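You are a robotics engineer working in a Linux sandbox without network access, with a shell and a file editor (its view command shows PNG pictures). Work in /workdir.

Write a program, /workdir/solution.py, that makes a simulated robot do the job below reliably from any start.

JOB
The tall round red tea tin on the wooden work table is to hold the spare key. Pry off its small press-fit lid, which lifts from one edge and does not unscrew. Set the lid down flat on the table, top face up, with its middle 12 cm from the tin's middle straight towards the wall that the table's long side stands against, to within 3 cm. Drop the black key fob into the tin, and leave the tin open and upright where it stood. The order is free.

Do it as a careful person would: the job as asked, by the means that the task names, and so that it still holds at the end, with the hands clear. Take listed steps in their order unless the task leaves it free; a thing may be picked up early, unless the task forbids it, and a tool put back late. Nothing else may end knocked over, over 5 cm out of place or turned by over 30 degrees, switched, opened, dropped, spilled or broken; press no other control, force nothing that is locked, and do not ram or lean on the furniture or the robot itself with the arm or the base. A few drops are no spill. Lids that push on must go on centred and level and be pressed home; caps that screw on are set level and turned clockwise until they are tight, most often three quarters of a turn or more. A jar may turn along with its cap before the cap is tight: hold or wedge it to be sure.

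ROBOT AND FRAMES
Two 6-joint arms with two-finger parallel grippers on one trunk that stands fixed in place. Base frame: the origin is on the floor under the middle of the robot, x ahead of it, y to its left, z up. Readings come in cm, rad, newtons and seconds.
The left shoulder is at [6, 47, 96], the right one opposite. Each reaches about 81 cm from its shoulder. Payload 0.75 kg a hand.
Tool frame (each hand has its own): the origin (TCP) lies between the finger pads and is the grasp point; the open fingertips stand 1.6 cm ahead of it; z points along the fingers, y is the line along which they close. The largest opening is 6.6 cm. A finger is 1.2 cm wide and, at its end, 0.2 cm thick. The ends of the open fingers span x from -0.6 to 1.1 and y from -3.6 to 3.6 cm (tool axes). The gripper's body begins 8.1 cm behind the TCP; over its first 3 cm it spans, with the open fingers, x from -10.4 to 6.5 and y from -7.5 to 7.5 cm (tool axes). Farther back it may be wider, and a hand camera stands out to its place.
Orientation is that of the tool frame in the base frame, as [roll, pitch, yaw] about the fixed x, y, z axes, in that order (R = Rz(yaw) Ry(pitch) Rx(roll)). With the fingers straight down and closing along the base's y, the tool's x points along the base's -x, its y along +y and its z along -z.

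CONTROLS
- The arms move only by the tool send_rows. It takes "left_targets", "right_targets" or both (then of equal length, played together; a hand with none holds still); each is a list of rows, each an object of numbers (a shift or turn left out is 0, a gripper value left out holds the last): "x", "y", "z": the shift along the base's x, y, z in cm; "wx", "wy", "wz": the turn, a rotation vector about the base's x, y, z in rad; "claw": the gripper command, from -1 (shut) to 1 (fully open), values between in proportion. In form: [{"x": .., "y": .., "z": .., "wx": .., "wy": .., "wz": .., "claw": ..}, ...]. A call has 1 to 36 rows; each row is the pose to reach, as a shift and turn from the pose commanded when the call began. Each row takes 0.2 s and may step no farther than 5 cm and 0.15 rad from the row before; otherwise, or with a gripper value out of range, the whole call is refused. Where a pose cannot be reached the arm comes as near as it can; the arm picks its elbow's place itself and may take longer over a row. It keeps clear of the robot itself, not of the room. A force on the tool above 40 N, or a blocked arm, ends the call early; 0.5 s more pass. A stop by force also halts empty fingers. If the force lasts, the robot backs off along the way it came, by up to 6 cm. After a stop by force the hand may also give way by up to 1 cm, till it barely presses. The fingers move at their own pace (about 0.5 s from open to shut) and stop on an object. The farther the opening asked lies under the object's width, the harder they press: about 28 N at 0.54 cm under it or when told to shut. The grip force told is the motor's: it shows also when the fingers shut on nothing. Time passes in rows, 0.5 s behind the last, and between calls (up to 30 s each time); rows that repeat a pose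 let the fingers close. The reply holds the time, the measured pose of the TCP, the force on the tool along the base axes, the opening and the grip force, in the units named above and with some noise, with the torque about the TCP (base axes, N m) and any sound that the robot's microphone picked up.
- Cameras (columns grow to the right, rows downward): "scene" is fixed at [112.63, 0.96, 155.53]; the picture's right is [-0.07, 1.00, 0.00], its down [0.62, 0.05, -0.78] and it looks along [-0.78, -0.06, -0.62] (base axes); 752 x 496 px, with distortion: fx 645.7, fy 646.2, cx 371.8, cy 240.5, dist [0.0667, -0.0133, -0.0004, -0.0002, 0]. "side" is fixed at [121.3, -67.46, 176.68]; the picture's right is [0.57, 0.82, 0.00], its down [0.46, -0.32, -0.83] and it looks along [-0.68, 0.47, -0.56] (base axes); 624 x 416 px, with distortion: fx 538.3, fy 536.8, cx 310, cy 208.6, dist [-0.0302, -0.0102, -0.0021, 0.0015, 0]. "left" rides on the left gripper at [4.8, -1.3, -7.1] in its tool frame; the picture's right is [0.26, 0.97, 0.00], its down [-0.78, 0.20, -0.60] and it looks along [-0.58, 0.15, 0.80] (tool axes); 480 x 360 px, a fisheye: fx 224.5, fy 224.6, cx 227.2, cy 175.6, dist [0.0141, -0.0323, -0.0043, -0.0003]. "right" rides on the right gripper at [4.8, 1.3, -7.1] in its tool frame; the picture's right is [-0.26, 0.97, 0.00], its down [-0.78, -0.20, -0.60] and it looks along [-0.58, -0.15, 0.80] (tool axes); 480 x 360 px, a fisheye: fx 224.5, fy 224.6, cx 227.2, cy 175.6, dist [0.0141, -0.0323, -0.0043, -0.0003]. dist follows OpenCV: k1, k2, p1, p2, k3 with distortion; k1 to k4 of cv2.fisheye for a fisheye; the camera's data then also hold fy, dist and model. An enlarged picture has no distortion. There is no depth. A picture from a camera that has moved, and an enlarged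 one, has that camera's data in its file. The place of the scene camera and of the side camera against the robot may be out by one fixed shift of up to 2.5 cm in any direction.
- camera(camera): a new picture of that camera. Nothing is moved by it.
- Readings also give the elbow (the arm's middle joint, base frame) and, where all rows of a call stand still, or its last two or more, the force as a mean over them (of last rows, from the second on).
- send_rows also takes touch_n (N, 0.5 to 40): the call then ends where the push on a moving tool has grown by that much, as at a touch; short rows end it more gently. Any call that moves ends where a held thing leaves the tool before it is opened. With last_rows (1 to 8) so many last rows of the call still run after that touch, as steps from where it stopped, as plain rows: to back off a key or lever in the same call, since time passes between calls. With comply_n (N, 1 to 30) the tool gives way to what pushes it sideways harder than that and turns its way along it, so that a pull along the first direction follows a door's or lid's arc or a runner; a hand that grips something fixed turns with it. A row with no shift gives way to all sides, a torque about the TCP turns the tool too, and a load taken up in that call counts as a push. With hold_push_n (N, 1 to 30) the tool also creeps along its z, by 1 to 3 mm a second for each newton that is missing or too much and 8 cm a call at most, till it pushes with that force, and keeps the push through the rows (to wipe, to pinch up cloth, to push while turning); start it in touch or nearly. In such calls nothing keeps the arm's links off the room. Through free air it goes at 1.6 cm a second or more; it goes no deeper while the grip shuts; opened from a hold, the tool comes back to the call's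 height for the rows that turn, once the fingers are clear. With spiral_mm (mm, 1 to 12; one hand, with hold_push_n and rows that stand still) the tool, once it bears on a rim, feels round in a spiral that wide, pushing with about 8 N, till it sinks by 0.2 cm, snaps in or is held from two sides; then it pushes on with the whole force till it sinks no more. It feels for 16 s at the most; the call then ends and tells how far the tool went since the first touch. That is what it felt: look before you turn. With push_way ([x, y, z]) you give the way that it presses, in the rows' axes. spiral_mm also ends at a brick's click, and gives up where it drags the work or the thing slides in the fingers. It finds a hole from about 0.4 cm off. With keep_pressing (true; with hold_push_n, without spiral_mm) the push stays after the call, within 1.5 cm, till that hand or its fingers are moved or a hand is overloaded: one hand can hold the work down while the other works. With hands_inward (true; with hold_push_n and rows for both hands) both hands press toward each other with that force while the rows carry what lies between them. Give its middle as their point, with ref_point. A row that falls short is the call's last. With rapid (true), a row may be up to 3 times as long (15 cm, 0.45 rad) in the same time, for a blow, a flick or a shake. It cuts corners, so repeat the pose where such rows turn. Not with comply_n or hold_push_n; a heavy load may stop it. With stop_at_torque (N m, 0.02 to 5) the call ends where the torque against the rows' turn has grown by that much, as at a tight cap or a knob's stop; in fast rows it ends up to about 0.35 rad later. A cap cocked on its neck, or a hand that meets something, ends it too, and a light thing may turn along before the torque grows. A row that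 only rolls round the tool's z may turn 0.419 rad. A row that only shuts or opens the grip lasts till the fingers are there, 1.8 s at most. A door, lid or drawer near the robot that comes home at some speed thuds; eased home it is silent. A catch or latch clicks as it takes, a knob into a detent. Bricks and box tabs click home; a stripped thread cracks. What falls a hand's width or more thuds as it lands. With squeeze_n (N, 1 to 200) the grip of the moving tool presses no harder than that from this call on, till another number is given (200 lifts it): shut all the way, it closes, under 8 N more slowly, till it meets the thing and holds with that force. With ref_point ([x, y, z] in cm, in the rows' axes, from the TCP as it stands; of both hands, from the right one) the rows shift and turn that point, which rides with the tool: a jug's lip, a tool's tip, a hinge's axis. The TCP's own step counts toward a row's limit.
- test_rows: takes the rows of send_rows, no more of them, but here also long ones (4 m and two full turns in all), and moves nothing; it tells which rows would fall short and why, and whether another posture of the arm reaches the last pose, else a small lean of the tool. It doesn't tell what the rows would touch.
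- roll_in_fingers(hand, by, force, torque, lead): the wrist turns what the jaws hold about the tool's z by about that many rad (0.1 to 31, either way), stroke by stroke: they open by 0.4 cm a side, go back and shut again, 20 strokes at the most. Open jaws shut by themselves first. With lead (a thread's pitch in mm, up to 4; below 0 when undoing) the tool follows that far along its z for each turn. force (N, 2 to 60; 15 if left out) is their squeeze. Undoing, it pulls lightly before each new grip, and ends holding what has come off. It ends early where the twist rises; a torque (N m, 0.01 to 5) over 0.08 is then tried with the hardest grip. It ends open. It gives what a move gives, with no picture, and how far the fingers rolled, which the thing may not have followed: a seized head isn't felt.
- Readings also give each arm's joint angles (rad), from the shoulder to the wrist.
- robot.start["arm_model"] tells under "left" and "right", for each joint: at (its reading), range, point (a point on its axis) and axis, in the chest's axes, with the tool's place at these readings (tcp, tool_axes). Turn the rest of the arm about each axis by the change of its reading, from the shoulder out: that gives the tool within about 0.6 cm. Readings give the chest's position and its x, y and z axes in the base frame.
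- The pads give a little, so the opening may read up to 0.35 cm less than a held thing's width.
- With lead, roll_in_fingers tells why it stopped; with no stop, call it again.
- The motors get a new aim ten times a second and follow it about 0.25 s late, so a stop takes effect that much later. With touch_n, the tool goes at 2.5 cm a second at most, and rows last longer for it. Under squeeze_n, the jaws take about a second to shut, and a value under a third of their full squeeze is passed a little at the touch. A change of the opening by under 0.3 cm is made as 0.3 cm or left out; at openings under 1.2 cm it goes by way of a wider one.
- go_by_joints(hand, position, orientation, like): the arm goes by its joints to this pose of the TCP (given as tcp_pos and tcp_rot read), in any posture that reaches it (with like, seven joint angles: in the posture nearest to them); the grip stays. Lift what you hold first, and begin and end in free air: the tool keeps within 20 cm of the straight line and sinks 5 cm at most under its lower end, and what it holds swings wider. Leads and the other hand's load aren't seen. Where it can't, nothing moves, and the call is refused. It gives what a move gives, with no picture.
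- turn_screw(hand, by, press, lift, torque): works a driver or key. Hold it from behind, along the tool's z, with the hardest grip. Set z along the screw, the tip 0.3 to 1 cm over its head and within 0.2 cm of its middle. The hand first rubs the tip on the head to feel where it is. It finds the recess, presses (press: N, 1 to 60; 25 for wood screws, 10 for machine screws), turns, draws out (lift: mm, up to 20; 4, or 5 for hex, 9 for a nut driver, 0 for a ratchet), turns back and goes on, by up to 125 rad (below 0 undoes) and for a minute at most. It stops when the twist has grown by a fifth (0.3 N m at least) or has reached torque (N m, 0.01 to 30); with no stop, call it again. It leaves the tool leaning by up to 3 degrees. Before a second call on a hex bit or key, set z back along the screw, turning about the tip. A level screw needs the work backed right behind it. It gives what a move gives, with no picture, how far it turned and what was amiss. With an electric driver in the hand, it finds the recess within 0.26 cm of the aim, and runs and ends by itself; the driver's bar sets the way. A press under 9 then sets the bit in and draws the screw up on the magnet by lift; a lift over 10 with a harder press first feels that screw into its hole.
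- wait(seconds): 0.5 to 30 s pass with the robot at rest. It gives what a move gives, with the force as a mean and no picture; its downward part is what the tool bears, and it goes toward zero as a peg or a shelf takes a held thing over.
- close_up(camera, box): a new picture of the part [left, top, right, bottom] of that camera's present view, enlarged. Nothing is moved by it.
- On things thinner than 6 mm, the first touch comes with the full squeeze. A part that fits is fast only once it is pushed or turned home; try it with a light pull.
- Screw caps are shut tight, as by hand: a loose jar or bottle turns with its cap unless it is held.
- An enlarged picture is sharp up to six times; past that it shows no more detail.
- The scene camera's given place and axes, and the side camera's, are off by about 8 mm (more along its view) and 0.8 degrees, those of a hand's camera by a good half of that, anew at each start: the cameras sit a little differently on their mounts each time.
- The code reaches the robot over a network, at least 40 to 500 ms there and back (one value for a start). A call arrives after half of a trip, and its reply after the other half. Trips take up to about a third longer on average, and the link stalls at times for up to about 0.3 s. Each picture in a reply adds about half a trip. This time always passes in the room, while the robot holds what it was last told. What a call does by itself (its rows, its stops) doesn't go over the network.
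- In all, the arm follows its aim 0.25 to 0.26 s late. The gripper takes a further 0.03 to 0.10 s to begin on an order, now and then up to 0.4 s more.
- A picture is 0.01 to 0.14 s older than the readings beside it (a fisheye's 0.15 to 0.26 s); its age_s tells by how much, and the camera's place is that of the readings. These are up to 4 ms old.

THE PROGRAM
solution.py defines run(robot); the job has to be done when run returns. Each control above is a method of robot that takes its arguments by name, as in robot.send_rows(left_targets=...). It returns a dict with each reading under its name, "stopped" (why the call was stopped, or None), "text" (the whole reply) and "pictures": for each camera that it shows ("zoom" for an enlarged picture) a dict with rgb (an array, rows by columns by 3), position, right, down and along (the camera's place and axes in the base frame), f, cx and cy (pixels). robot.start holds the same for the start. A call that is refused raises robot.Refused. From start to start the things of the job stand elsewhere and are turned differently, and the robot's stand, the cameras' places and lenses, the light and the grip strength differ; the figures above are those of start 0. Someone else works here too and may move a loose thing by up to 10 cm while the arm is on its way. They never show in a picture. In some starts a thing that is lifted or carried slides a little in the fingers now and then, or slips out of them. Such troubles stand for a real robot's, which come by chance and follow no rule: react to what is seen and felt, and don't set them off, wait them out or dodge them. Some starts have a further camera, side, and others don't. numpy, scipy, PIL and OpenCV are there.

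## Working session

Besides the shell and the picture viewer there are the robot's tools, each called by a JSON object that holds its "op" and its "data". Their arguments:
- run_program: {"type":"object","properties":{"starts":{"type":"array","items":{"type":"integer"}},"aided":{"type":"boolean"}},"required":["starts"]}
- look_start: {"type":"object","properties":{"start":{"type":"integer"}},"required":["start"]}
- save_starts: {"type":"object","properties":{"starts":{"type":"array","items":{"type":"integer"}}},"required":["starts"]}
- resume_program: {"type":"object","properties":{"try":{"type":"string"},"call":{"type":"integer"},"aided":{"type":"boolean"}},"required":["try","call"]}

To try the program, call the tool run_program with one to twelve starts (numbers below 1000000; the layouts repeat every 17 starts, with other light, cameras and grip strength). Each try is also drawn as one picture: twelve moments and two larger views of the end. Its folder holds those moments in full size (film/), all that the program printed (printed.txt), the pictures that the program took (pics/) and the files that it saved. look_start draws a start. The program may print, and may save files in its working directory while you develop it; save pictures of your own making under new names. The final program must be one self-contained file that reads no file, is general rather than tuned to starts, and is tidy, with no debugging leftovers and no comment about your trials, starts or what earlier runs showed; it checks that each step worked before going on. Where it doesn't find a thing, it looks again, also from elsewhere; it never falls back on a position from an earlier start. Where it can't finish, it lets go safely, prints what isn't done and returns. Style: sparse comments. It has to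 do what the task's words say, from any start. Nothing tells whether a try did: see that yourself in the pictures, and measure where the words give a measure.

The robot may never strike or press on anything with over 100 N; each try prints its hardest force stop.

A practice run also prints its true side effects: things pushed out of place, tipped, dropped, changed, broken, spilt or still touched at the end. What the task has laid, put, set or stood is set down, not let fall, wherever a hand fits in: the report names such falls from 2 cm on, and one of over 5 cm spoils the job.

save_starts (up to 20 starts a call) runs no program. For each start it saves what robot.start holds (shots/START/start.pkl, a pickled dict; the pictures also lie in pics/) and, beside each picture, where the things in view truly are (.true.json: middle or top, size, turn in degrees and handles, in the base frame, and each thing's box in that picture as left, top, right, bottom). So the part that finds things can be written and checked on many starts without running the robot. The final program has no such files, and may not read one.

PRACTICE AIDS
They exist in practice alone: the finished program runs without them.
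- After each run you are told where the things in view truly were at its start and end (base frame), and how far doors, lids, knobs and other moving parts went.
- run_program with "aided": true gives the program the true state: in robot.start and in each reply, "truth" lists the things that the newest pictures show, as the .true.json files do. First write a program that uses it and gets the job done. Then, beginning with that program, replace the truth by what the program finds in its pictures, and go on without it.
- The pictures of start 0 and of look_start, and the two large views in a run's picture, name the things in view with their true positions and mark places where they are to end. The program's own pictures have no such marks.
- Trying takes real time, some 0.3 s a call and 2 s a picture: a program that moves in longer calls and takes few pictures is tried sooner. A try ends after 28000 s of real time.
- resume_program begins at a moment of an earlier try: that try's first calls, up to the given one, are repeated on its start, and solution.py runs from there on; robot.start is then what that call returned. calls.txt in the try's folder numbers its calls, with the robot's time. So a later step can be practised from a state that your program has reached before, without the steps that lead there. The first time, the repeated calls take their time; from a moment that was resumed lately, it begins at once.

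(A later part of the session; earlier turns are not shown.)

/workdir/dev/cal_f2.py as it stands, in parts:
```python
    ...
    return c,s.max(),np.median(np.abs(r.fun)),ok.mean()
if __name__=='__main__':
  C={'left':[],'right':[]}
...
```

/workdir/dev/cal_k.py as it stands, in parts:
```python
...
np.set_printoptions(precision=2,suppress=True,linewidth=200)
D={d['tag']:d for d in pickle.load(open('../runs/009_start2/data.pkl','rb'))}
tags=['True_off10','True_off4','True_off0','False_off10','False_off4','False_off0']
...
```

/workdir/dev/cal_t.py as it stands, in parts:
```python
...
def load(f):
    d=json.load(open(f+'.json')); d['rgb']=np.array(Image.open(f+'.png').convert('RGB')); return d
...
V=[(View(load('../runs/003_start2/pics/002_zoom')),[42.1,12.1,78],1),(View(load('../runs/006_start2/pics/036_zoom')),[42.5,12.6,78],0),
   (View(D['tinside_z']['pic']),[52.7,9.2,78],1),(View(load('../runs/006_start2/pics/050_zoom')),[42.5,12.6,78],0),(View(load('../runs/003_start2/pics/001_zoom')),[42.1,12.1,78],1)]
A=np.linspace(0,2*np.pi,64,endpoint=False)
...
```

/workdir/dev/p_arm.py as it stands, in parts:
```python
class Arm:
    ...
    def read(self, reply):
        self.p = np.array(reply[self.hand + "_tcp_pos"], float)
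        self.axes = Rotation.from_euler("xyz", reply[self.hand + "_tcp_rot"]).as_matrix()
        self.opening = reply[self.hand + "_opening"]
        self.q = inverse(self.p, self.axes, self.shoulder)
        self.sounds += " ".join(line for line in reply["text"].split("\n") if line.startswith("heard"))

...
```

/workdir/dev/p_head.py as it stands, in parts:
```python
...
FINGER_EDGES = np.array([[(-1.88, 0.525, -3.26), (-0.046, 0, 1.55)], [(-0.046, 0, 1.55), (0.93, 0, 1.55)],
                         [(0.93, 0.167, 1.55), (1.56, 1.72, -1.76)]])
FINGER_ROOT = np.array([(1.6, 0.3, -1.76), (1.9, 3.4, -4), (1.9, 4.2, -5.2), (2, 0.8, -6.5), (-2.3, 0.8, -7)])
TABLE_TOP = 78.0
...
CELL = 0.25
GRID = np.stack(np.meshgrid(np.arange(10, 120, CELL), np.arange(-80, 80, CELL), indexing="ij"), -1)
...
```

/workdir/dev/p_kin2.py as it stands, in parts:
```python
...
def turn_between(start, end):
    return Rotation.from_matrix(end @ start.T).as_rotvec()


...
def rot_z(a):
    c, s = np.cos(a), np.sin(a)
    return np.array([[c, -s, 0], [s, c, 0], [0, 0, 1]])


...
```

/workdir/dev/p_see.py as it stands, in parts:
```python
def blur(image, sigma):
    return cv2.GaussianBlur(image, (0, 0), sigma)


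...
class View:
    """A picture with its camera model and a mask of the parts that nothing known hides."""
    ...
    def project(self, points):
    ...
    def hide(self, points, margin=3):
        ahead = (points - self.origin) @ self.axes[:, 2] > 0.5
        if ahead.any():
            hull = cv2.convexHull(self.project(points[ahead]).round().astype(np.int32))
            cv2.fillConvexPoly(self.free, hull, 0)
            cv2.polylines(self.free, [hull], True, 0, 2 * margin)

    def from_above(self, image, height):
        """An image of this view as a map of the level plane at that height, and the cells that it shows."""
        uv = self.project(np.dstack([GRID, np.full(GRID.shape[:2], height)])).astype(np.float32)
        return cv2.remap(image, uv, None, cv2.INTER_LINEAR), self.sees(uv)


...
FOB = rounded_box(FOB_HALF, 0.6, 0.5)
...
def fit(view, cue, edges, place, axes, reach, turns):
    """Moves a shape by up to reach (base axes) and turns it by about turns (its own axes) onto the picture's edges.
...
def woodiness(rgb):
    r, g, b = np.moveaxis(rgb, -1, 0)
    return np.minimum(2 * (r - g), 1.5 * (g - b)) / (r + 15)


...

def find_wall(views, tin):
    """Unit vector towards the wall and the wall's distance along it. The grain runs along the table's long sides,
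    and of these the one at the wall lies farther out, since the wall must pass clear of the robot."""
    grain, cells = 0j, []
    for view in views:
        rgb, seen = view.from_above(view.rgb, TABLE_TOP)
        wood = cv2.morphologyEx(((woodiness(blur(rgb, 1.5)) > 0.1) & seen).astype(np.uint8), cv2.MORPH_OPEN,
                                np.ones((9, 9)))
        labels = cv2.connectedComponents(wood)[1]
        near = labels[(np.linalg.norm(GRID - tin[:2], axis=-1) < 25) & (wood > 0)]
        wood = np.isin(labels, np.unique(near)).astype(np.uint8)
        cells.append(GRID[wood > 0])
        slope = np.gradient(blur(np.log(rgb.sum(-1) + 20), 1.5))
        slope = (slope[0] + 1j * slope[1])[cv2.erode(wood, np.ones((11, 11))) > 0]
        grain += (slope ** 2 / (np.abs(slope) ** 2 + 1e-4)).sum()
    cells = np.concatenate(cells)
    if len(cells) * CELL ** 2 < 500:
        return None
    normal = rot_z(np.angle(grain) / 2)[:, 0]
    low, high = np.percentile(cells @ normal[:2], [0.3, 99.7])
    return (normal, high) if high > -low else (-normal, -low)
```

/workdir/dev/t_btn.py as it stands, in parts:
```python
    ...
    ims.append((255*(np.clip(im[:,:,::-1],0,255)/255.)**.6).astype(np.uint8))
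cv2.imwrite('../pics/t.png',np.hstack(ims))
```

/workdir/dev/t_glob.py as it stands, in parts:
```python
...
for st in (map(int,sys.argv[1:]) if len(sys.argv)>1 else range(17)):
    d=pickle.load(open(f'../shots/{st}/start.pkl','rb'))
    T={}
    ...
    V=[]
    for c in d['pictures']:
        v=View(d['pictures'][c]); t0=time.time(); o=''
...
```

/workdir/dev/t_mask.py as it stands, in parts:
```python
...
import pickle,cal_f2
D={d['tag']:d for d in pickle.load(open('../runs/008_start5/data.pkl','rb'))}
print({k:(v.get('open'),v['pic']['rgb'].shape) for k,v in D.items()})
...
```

```bash
cd /workdir/dev; python3 - <<'E'
s=open('p_see.py').read()
a=s.index('def find_wall')
s=s[:a]+'''def find_wall(views, tin):
    """Unit vector towards the wall and the wall's distance along it. The grain tells the table's long way and its
    edges the exact angle. The long side at the wall is the one farther out, as the wall must pass clear of the robot."""
    grain, cells, borders = 0j, [], []
    for view in views:
        rgb, seen = view.from_above(view.rgb, TABLE_TOP)
        wood = ndimage.binary_opening((woodiness(blur(rgb, 1.5)) > 0.1) & seen, np.ones((9, 9)))
        labels = ndimage.label(wood)[0]
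        wood = np.isin(labels, labels[wood & (np.linalg.norm(GRID - tin[:2], axis=-1) < 25)])
        inner = ndimage.minimum_filter(wood, 11)
        slope = np.gradient(blur(np.log(rgb.sum(-1) + 20), 1.5))
        slope = (slope[0] + 1j * slope[1])[inner]
        grain += (slope ** 2 / (np.abs(slope) ** 2 + 1e-4)).sum()
        cells.append(GRID[wood])
        borders.append(GRID[wood & ~ndimage.minimum_filter(wood, 3) & ndimage.minimum_filter(seen, 7, mode="constant")])
    cells = np.concatenate(cells)
    if len(cells) * CELL ** 2 < 500:
        return None

    def straightness(angle):
        return sum((ndimage.gaussian_filter1d(1.0 * np.histogram(across, 1200, (-150, 150))[0], 2) ** 2).sum()
                   for border in borders for across in (border @ rot_z(angle)[:2, :2]).T)

    normal = rot_z(max(np.angle(grain) / 2 + np.linspace(-0.15, 0.15, 31), key=straightness))[:, 0]
    low, high = np.percentile(cells @ normal[:2], [0.3, 99.7])
    return (normal, high) if high > -low else (-normal, -low)


'''
open('p_see.py','w').write(s)
E
cat p_head.py p_kin2.py p_see.py > mv.py
cat > t_wall.py <<'E'
from mv import *
import pickle,json,sys,time,glob
for st in range(17):
    d=pickle.load(open(f'../shots/{st}/start.pkl','rb'))
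    T={x['name']:x for x in json.load(open(f'../shots/{st}/pics/000_scene.true.json'))['things']}
    tin=np.r_[T['round red tea caddy']['centre'][:2],96.6]
    V={c:View(p) for c,p in d['pictures'].items()}; o=[]
    for cs in (['scene'],['side'],['scene','side'],['scene','left','right'],list(V)):
        w=find_wall([V[c] for c in cs],tin); o+=['%5.1f/%3.0f'%(np.degrees(np.arctan2(w[0][1],w[0][0])),w[1])]
    print(st,*o)
E
python3 t_wall.py
cat > t_near.py <<'E'
from mv import *
import pickle,time
np.set_printoptions(precision=2,suppress=True,linewidth=200)
FINGER=np.r_[FINGER_EDGES.reshape(-1,3),FINGER_ROOT]
def draw(v,edges,s):
    im=(255*(v.rgb[:,:,::-1]/255.)**.6).astype(np.uint8).copy(); im[v.free==0]=im[v.free==0]*.7+[40,0,0]
    for p,n in edges(v,s.place,s.axes):
        for u in v.project(s.place+p@s.axes.T): cv2.circle(im,tuple(np.round(u).astype(int).tolist()),1,(0,255,0),-1)
    return cv2.resize(im,(480,480)) if im.shape[0]!=480 else im
def calib(v,p,R,o):
    s=fit(v,v.dark,partial(finger_edges,opening=o),p,R,1.8,[1e-4]*3); print('cal',(p-s.place)@R,'%.2f %.2f'%(s.match,s.doubt)); return (p-s.place)@R
def hv(d,c):
    v=View(d['pic']); v.origin=v.origin+d['R']@c
    for sd in (1,-1): v.hide(d['p']+((FINGER+[0,d['open']/2,0])*[1,sd,1])@d['R'].T)
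    return v
def startcal(st,h='left'):
    s=pickle.load(open(f'../shots/{st}/start.pkl','rb')); return calib(View(s['pictures'][h]),np.array(s[h+'_tcp_pos']),Rotation.from_euler('xyz',s[h+'_tcp_rot']).as_matrix(),s[h+'_opening'])
if __name__=='__main__':
    ims=[]
    D={d['tag']:d for d in pickle.load(open('../runs/008_start5/data.pkl','rb'))}
    c=startcal(5)
    for k in ('fing1','fing0.5','tin14','tin4'): d=D[k]; calib(View(d['pic']),d['p'],d['R'],d['open'])
    E=partial(tin_edges,closed=True)
    for k in ('tin14_z','tin8_z','tin4_z','tinside_z'):
        v=hv(D[k],c); t=time.time(); s=fit(v,v.red,E,np.array([52.7,9.2,96.6]),np.eye(3),3,[.06,.06,.001]); print(k,s.place,s.axes[:,2],'%.2f %.2f %.1fs'%(s.match,s.doubt,time.time()-t)); ims.append(draw(v,E,s))
    D={d['tag']:d for d in pickle.load(open('../runs/009_start2/data.pkl','rb'))}
    c=startcal(2)
    for fl in ('True','False'):
      for k in ('off10','off4','off0','shut'):
        d=D[fl+'_'+k]; f=[x for x in d['truth'] if x['name']=='key fob'][0]; R=rot_z(np.radians(f['yaw'])); p=f['centre']-1.25*R[:,0]
        v=hv(d,c); t=time.time(); s=fit(v,v.dark,fob_edges,p,R,2.5,[.06,.06,.1]); print(fl,k,s.place-p,turn_between(R,s.axes),'%.2f %.2f %.1fs'%(s.match,s.doubt,time.time()-t),(s.place-d['p'])@d['R']); 
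        if k in('off10','off0'): ims.append(draw(v,fob_edges,s))
      rel=(s.place-d['p'])@d['R'],d['R'].T@s.axes
      for k in ('lift','h31','h26'):
        d=D[fl+'_'+k]; v=hv(d,c); E=partial(fob_edges,held=True); s=fit(v,v.dark,E,d['p']+d['R']@rel[0],d['R']@rel[1],1.5,[.06,.2,.04]); print(fl,k,(s.place-d['p'])@d['R'],turn_between(rel[1],d['R'].T@s.axes),'%.2f %.2f'%(s.match,s.doubt))
        if k=='h26': ims.append(draw(v,E,s))
        if k!='lift':
            E=partial(tin_edges,closed=False); v.hide(s.place+FOB@s.axes.T); s=fit(v,v.red,E,np.array([42.5,12.6,96.6]),np.eye(3),3,[.06,.06,.001]); print('  tin',s.place,s.axes[:,2],'%.2f %.2f'%(s.match,s.doubt))
            if k=='h26': ims.append(draw(v,E,s))
    cv2.imwrite('../pics/t.png',np.vstack([np.hstack(ims[i:i+4]) for i in range(0,len(ims),4)]))
E
python3 t_near.py
```

```text
0  89.3/ 56  90.4/ 69  90.2/ 69  94.5/ 63  89.9/ 69
1  90.9/ 62  90.3/ 64  90.3/ 63  87.5/ 73  90.1/ 68
2  89.7/ 60  90.7/ 63  90.2/ 63  89.4/ 60  90.2/ 61
3  90.2/ 61  90.3/ 49  90.4/ 59  89.4/ 66  90.1/ 65
4  89.7/ 66  89.7/ 70  90.0/ 69  90.1/ 65  89.8/ 69
5  91.1/ 63  90.0/ 63  90.4/ 63  87.1/ 67  90.4/ 64
6  89.2/ 60  90.0/ 57  89.9/ 59  91.4/ 58  90.1/ 59
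7  89.5/ 60  90.1/ 60  90.4/ 59  92.6/ 61  90.2/ 62
8  90.0/ 67  90.5/ 63  90.1/ 67  89.7/ 67  90.2/ 66
9  90.2/ 47  89.2/ 58  90.3/ 55  90.4/ 69  90.2/ 69
10  45.2/ 92  45.7/ 94  45.2/ 94  45.5/ 90  45.4/ 93
11  89.2/ 62  89.6/ 54  89.7/ 62  89.7/ 62  89.3/ 61
12  90.9/ 67  89.0/ 68  90.7/ 67  89.3/ 71  89.6/ 70
13  89.8/ 40  90.6/ 64  89.9/ 64  90.2/ 59  90.4/ 63
14  89.7/ 69  89.9/ 70  89.9/ 70  92.8/ 65  90.0/ 69
15  89.3/ 63  89.3/ 63  89.4/ 63  89.7/ 66  89.6/ 66
16  45.6/ 44  44.7/ 63  45.0/ 62  52.1/ 77  45.0/ 83
cal [0.39 0.01 0.23] 0.81 0.05
cal [0.4  0.05 0.26] 0.81 0.03
cal [ 0.44 -0.01  0.26] 0.88 0.04
cal [0.47 0.05 0.28] 0.89 0.04
cal [0.45 0.08 0.26] 0.91 0.04
tin14_z [53.35  9.04 95.98] [-0.02 -0.02  1.  ] 0.96 0.16 0.3s
tin8_z [52.97  9.01 96.23] [-0.03 -0.02  1.  ] 0.98 0.10 0.3s
tin4_z [52.8   8.96 96.37] [-0.02 -0.02  1.  ] 0.98 0.07 0.3s
tinside_z [52.74  8.44 97.04] [-0.02 -0.    1.  ] 0.95 0.07 0.3s
cal [-0.69 -0.3   0.68] 0.97 0.04
True off10 [-0.19  0.7  -0.54] [ 0.02  0.04 -0.  ] 1.00 0.06 0.7s [ 1.54 -0.66 12.3 ]
True off4 [ 0.09  0.67 -0.45] [0.02 0.04 0.  ] 1.00 0.03 0.8s [ 1.74 -0.64  6.27]
True off0 [ 0.17  0.72 -0.27] [0.02 0.04 0.01] 0.99 0.03 0.8s [ 1.94 -0.77  2.15]
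True shut [ 0.15  0.78 -0.37] [0.02 0.04 0.  ] 0.99 0.03 0.7s [ 2.01 -0.19  2.21]
True lift [ 2.01 -0.19  2.21] [-0. -0. -0.] 0.98 0.03
True h31 [ 2.11 -0.22  2.39] [-0.    0.02  0.03] 0.93 0.05
  tin [42.88 12.19 97.38] [-0.03  0.05  1.  ] 1.00 0.36
True h26 [ 2.11 -0.2   2.36] [0.   0.02 0.04] 0.94 0.04
  tin [43.14 12.65 97.66] [-0.01  0.07  1.  ] 1.00 0.03
False off10 [-0.07  0.63 -0.87] [-0.01  0.05 -0.01] 1.00 0.14 0.8s [-0.6   0.76 12.54]
False off4 [ 0.19  0.67 -0.48] [-0.01  0.05 -0.  ] 1.00 0.13 0.7s [-0.84  0.68  6.64]
False off0 [ 0.34  0.67 -0.28] [-0.02  0.06  0.  ] 0.90 0.12 0.5s [-1.08  0.78  2.47]
False shut [ 0.34  0.75 -0.42] [-0.01  0.06 -0.01] 0.98 0.06 0.7s [-1.13  0.13  2.61]
False lift [-1.13  0.13  2.61] [ 0.  0. -0.] 0.95 0.06
False h31 [-1.25  0.18  2.94] [0.02 0.05 0.04] 0.92 0.05
  tin [42.72 12.34 96.94] [-0.02  0.07  1.  ] 0.96 0.09
False h26 [-1.22  0.12  2.9 ] [0.02 0.05 0.03] 0.72 0.05
  tin [43.07 12.49 97.63] [-0.01  0.07  1.  ] 0.99 0.06
```

View /workdir/pics/t.png

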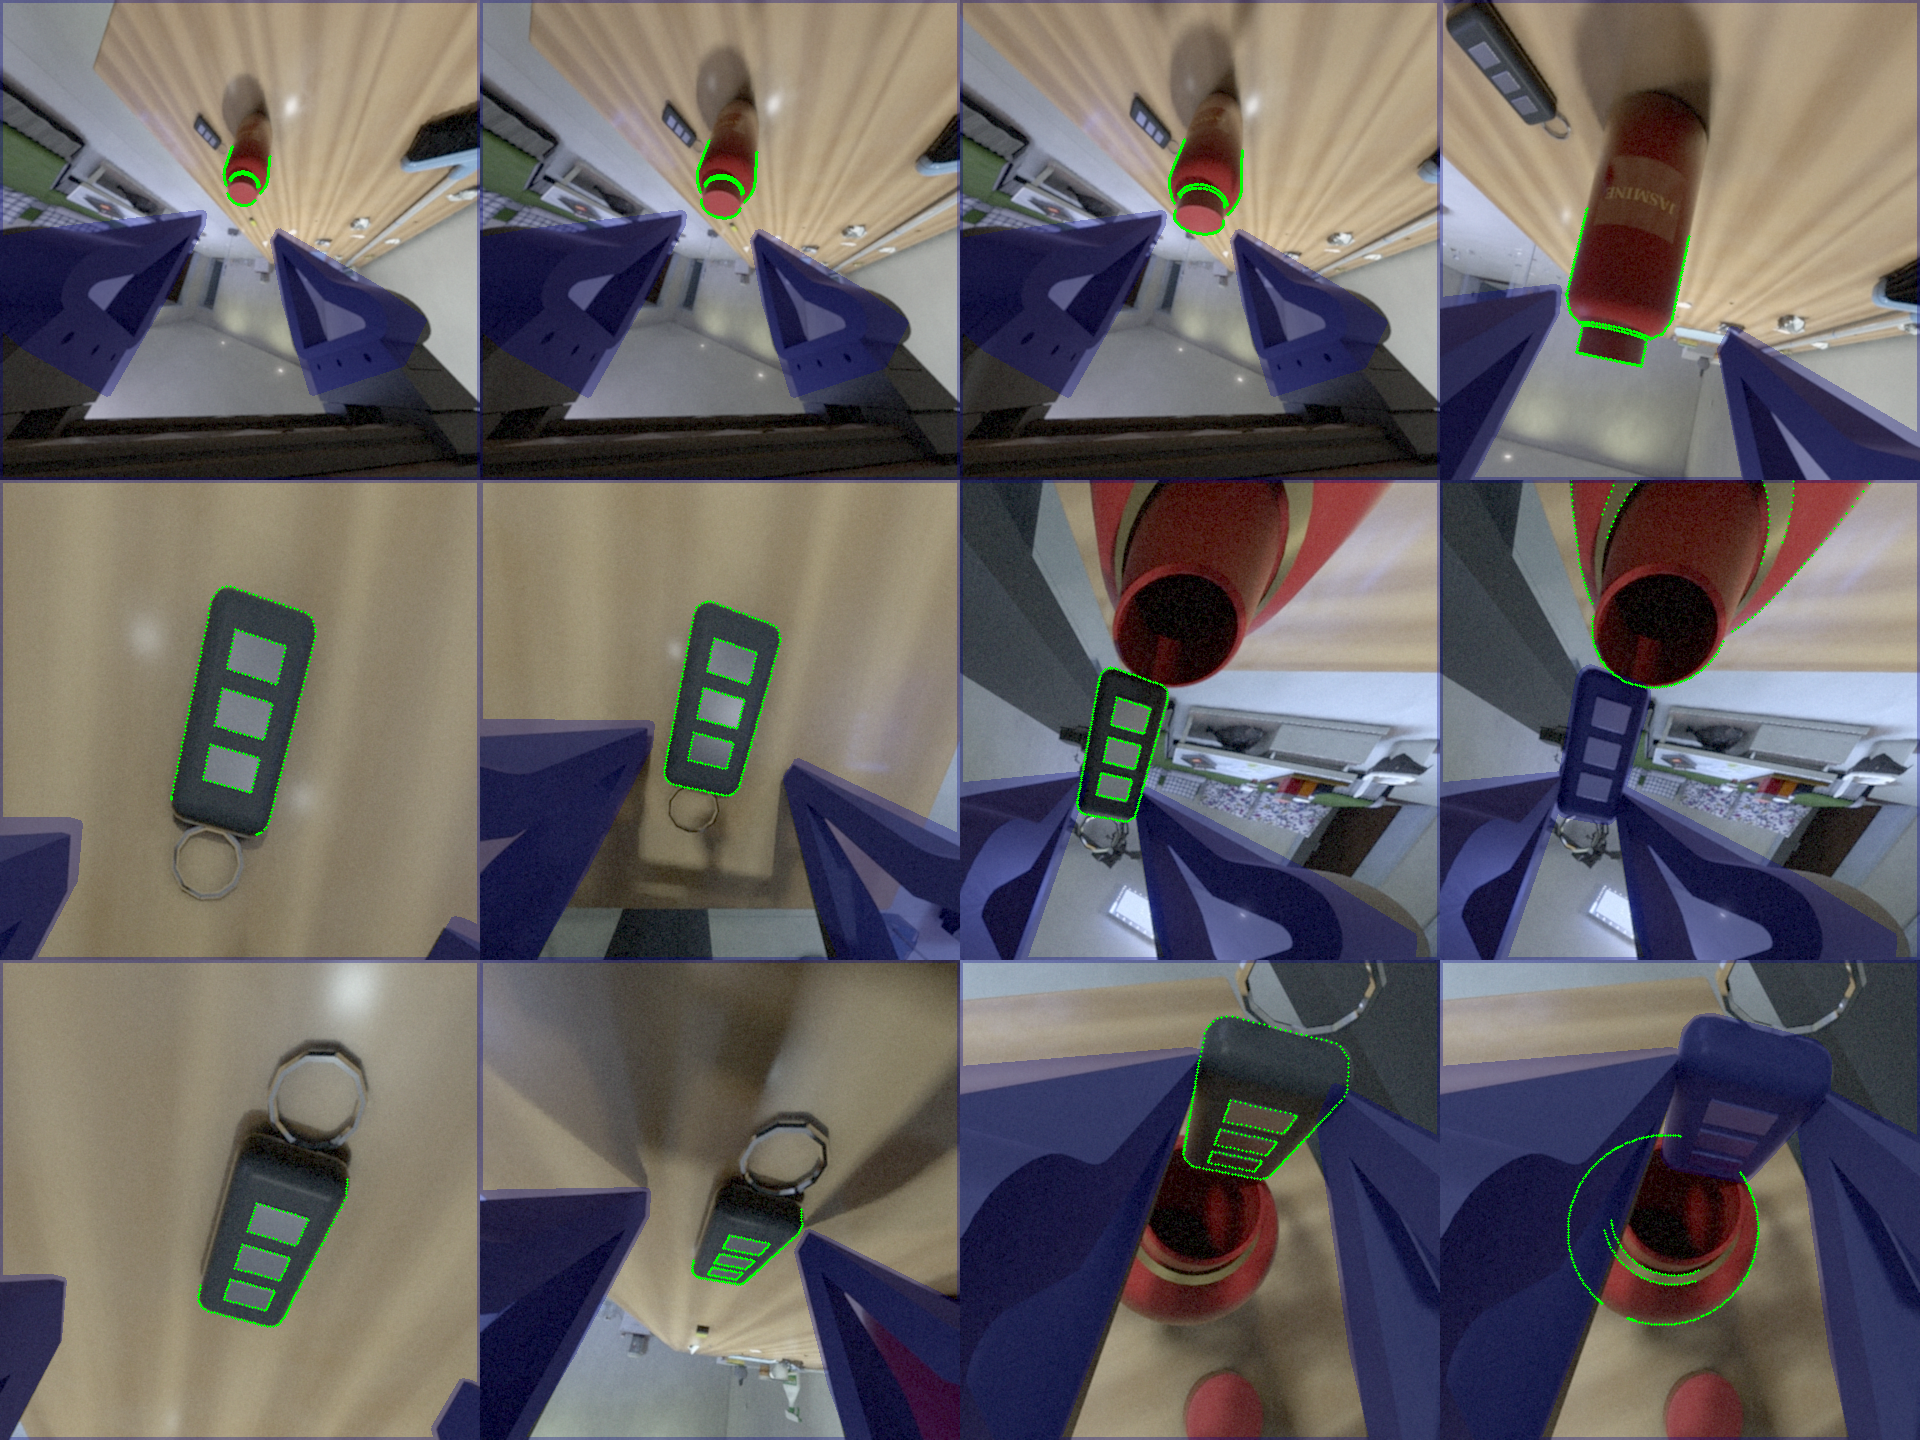

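```bash
cd /workdir; tail -32 runs/005_start2/solution.py; echo ------; cut -c1-260 runs/005_start2/printed.txt | head -40; cat runs/009_start2/printed.txt | cut -c1-330 | head -8
```

```text
        for i in list(range(1,n+1))+[n]*hold:
            a=dp*i/n;w=dw*i/n
            r=dict(x=a[0],y=a[1],z=a[2],wx=w[0],wy=w[1],wz=w[2])
            if claw is not None:r['claw']=claw
            rows.append({k:float(v) for k,v in r.items()})
        s.last=s.r.send_rows(**{h+'_targets':rows},**kw)
        return s.last
    def goto(s,h,p,R=None,**kw):
        p0,R0=s.pose(h)
        dw=np.zeros(3) if R is None else Rot.from_matrix(R@R0.T).as_rotvec()
        return s.rows(h,np.array(p)-p0,dw,**kw)
def truth(rep,name):
    for t in rep['truth']:
        if t['name']==name: return t
def project(pic,P):
    P=np.atleast_2d(P)-pic['position']
    c=np.column_stack([P@pic['right'],P@pic['down'],P@pic['along']])
    return np.column_stack([pic['f']*c[:,0]/c[:,2]+pic['cx'],pic['f']*c[:,1]/c[:,2]+pic['cy']])
def run(robot):
    b=Bot(robot)
    b.show('left','begin')
    p,R=b.pose('left')
    y=R[:,1]; ax=np.cross(y,[0,0,1.]); ax/=np.linalg.norm(ax)
    b.rows('left',[0,0,-.6],step=.3); b.show('left','press')
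    # turning about ax lifts the +y side; pivot at the -y edge
    for i in range(8):
        p,R=b.pose('left')
        piv=-2.7*R[:,1]+np.array([0,0,-.8])
        b.rows('left',[0,0,0],ax*0.05,turn=.025,ref_point=[float(v) for v in piv]); b.show('left',f'pry{i}')
        if i%3==1: robot.camera(camera='left')
    b.rows('left',[0,0,3],step=.5); b.show('left','up')
    robot.camera(camera='left')
------
begin t 8.8 p [42.04, 12.27, 97.03] r [3.138, 0.206, 2.37] F [5.2, -5.0, 0.5] T [-0.1, -0.18, -0.01] o 5.3 32.9 stop None []
        tea caddy [42.1, 12.1, 87.3] -180.0 0        caddy lid [42.0, 12.1, 95.9] -180.0 0        key fob [34.8, -3.0, 78.7] 172.0 0
press t 10.0 p [42.07, 12.26, 97.02] r [3.138, 0.213, 2.372] F [12.7, -11.2, 8.2] T [0.26, 0.32, 0.03] o 5.3 32.6 stop None []
        tea caddy [42.1, 12.1, 87.3] -180.0 0        caddy lid [42.1, 12.0, 95.9] -180.0 0        key fob [34.8, -3.0, 78.7] 172.0 0
pry0 t 11.4 p [41.72, 11.85, 97.09] r [3.103, 0.22, 2.365] F [0.4, -1.9, -0.2] T [-0.75, 0.15, 0.01] o 5.3 33.0 stop None []
        tea caddy [41.9, 11.8, 87.4] -180.0 2        caddy lid [41.7, 11.6, 96.0] -180.0 2        key fob [34.8, -3.0, 78.7] 172.0 0
pry1 t 12.7 p [41.89, 12.17, 97.21] r [3.038, 0.216, 2.347] F [0.3, 0.4, -0.6] T [-0.32, -0.1, 0.0] o 5.3 32.8 stop None []
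      ['heard: pop']
        tea caddy [42.3, 12.3, 87.5] -180.0 2        caddy lid [42.0, 11.9, 96.2] -180.0 5        key fob [34.8, -3.0, 78.7] 172.0 0
pry2 t 14.4 p [41.96, 12.23, 97.29] r [2.988, 0.216, 2.332] F [2.5, -1.4, 0.5] T [-0.28, -0.07, -0.05] o 5.3 32.8 stop None []
        tea caddy [42.3, 12.4, 87.4] -180.0 2        caddy lid [42.1, 12.0, 96.4] 180.0 8        key fob [34.8, -3.0, 78.7] 172.0 0
pry3 t 15.8 p [41.83, 12.32, 97.45] r [2.936, 0.213, 2.323] F [-4.6, 7.5, -4.7] T [-0.3, -0.1, -0.08] o 5.3 33.3 stop None []
        tea caddy [42.3, 12.4, 87.4] -180.0 2        caddy lid [42.0, 12.1, 96.6] 180.0 11        key fob [34.8, -3.0, 78.7] 172.0 0
pry4 t 17.1 p [41.75, 12.32, 97.71] r [2.881, 0.211, 2.313] F [-7.4, 10.8, -4.2] T [-0.3, -0.12, -0.12] o 5.3 32.9 stop None []
        tea caddy [42.3, 12.5, 87.4] -180.0 2        caddy lid [42.0, 12.1, 96.9] 179.0 14        key fob [34.8, -3.0, 78.7] 172.0 0
pry5 t 18.6 p [41.64, 12.25, 98.01] r [2.835, 0.21, 2.299] F [-10.7, 14.1, -5.3] T [-0.33, -0.07, -0.1] o 5.3 32.8 stop None []
        tea caddy [42.4, 12.5, 87.4] -180.0 1        caddy lid [41.9, 12.0, 97.3] 179.0 17        key fob [34.8, -3.0, 78.7] 172.0 0
pry6 t 20.0 p [41.54, 12.14, 98.14] r [2.78, 0.205, 2.288] F [-10.2, 14.8, -4.2] T [-0.3, -0.08, -0.13] o 5.3 33.1 stop None []
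        tea caddy [42.5, 12.6, 87.3] -180.0 0        caddy lid [41.8, 12.0, 97.5] 178.0 20        key fob [34.8, -3.0, 78.7] 172.0 0
pry7 t 21.4 p [41.57, 12.11, 98.36] r [2.731, 0.21, 2.276] F [-6.7, 11.2, -2.1] T [-0.32, -0.07, -0.17] o 5.3 33.1 stop None []
        tea caddy [42.5, 12.6, 87.3] -180.0 0        caddy lid [41.9, 11.9, 97.8] 178.0 22        key fob [34.8, -3.0, 78.7] 172.0 0
up t 23.4 p [41.63, 12.09, 100.59] r [2.726, 0.192, 2.279] F [-6.5, 10.2, -7.0] T [-0.21, -0.25, -0.09] o 5.3 33.0 stop None []
        tea caddy [42.5, 12.6, 87.3] -180.0 0        caddy lid [42.0, 11.9, 100.0] 178.0 23        key fob [34.8, -3.0, 78.7] 172.0 0
0.35407134785047784
True_off10 [153, 5, 307, 159] [30.15 -2.34 89.19] 6.57 {'name': 'key fob', 'centre': [34.8, -3.0, 78.7], 'size': [9.4, 3.4, 1.5], 'yaw': 172.0, 'tilt': 0, 'foot_top_z': [78.0, 79.5]} [ 2.  14.9  7.   3.   2.8  4.1] 
True_off4 [120, 0, 341, 217] [32.28 -2.61 83.53] 6.57 {'name': 'key fob', 'centre': [34.8, -3.0, 78.7], 'size': [9.4, 3.4, 1.5], 'yaw': 172.0, 'tilt': 0, 'foot_top_z': [78.0, 79.5]} [ 2.  14.9  7.   3.   2.9  3.8] 
True_off0 [77, 0, 384, 289] [33.57 -2.87 79.79] 6.57 {'name': 'key fob', 'centre': [34.8, -3.0, 78.7], 'size': [9.4, 3.4, 1.5], 'yaw': 172.0, 'tilt': 0, 'foot_top_z': [78.0, 79.5]} [ 2.  14.9  7.   1.8  2.7  3.8] 
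True_shut [90, 0, 372, 279] [33.65 -2.84 79.83] 3.35 {'name': 'key fob', 'centre': [34.9, -3.7, 78.8], 'size': [9.4, 3.4, 1.5], 'yaw': 176.0, 'tilt': 0, 'foot_top_z': [78.0, 79.5]} [ 2.  14.9  7.   1.8  2.7  3.8] 
True_lift [73, 17, 380, 324] [33.65 -2.92 85.42] 3.35 {'name': 'key fob', 'centre': [35.0, -3.7, 84.3], 'size': [9.4, 3.4, 1.5], 'yaw': 176.0, 'tilt': 1, 'foot_top_z': [83.6, 85.1]} [ 2.  14.9  7.   1.8  2.7  3.8] 
True_h31 [93, 0, 448, 162] [ 42.95  13.24 109.72] 3.29 {'name': 'key fob', 'centre': [41.7, 11.8, 107.1], 'size': [9.4, 3.4, 1.5], 'yaw': -48.0, 'tilt': 89, 'foot_top_z': [102.3, 111.9]} [ 2.  14.9  7.   2.8  2.7  3.8] 
True_h26 [100, 0, 418, 194] [ 42.9   13.26 104.75] 3.29 {'name': 'key fob', 'centre': [41.5, 11.8, 102.1], 'size': [9.4, 3.4, 1.5], 'yaw': -41.0, 'tilt': 89, 'foot_top_z': [97.3, 107.0]} [ 2.  14.9  7.4  1.7  2.3  4.3] 
```

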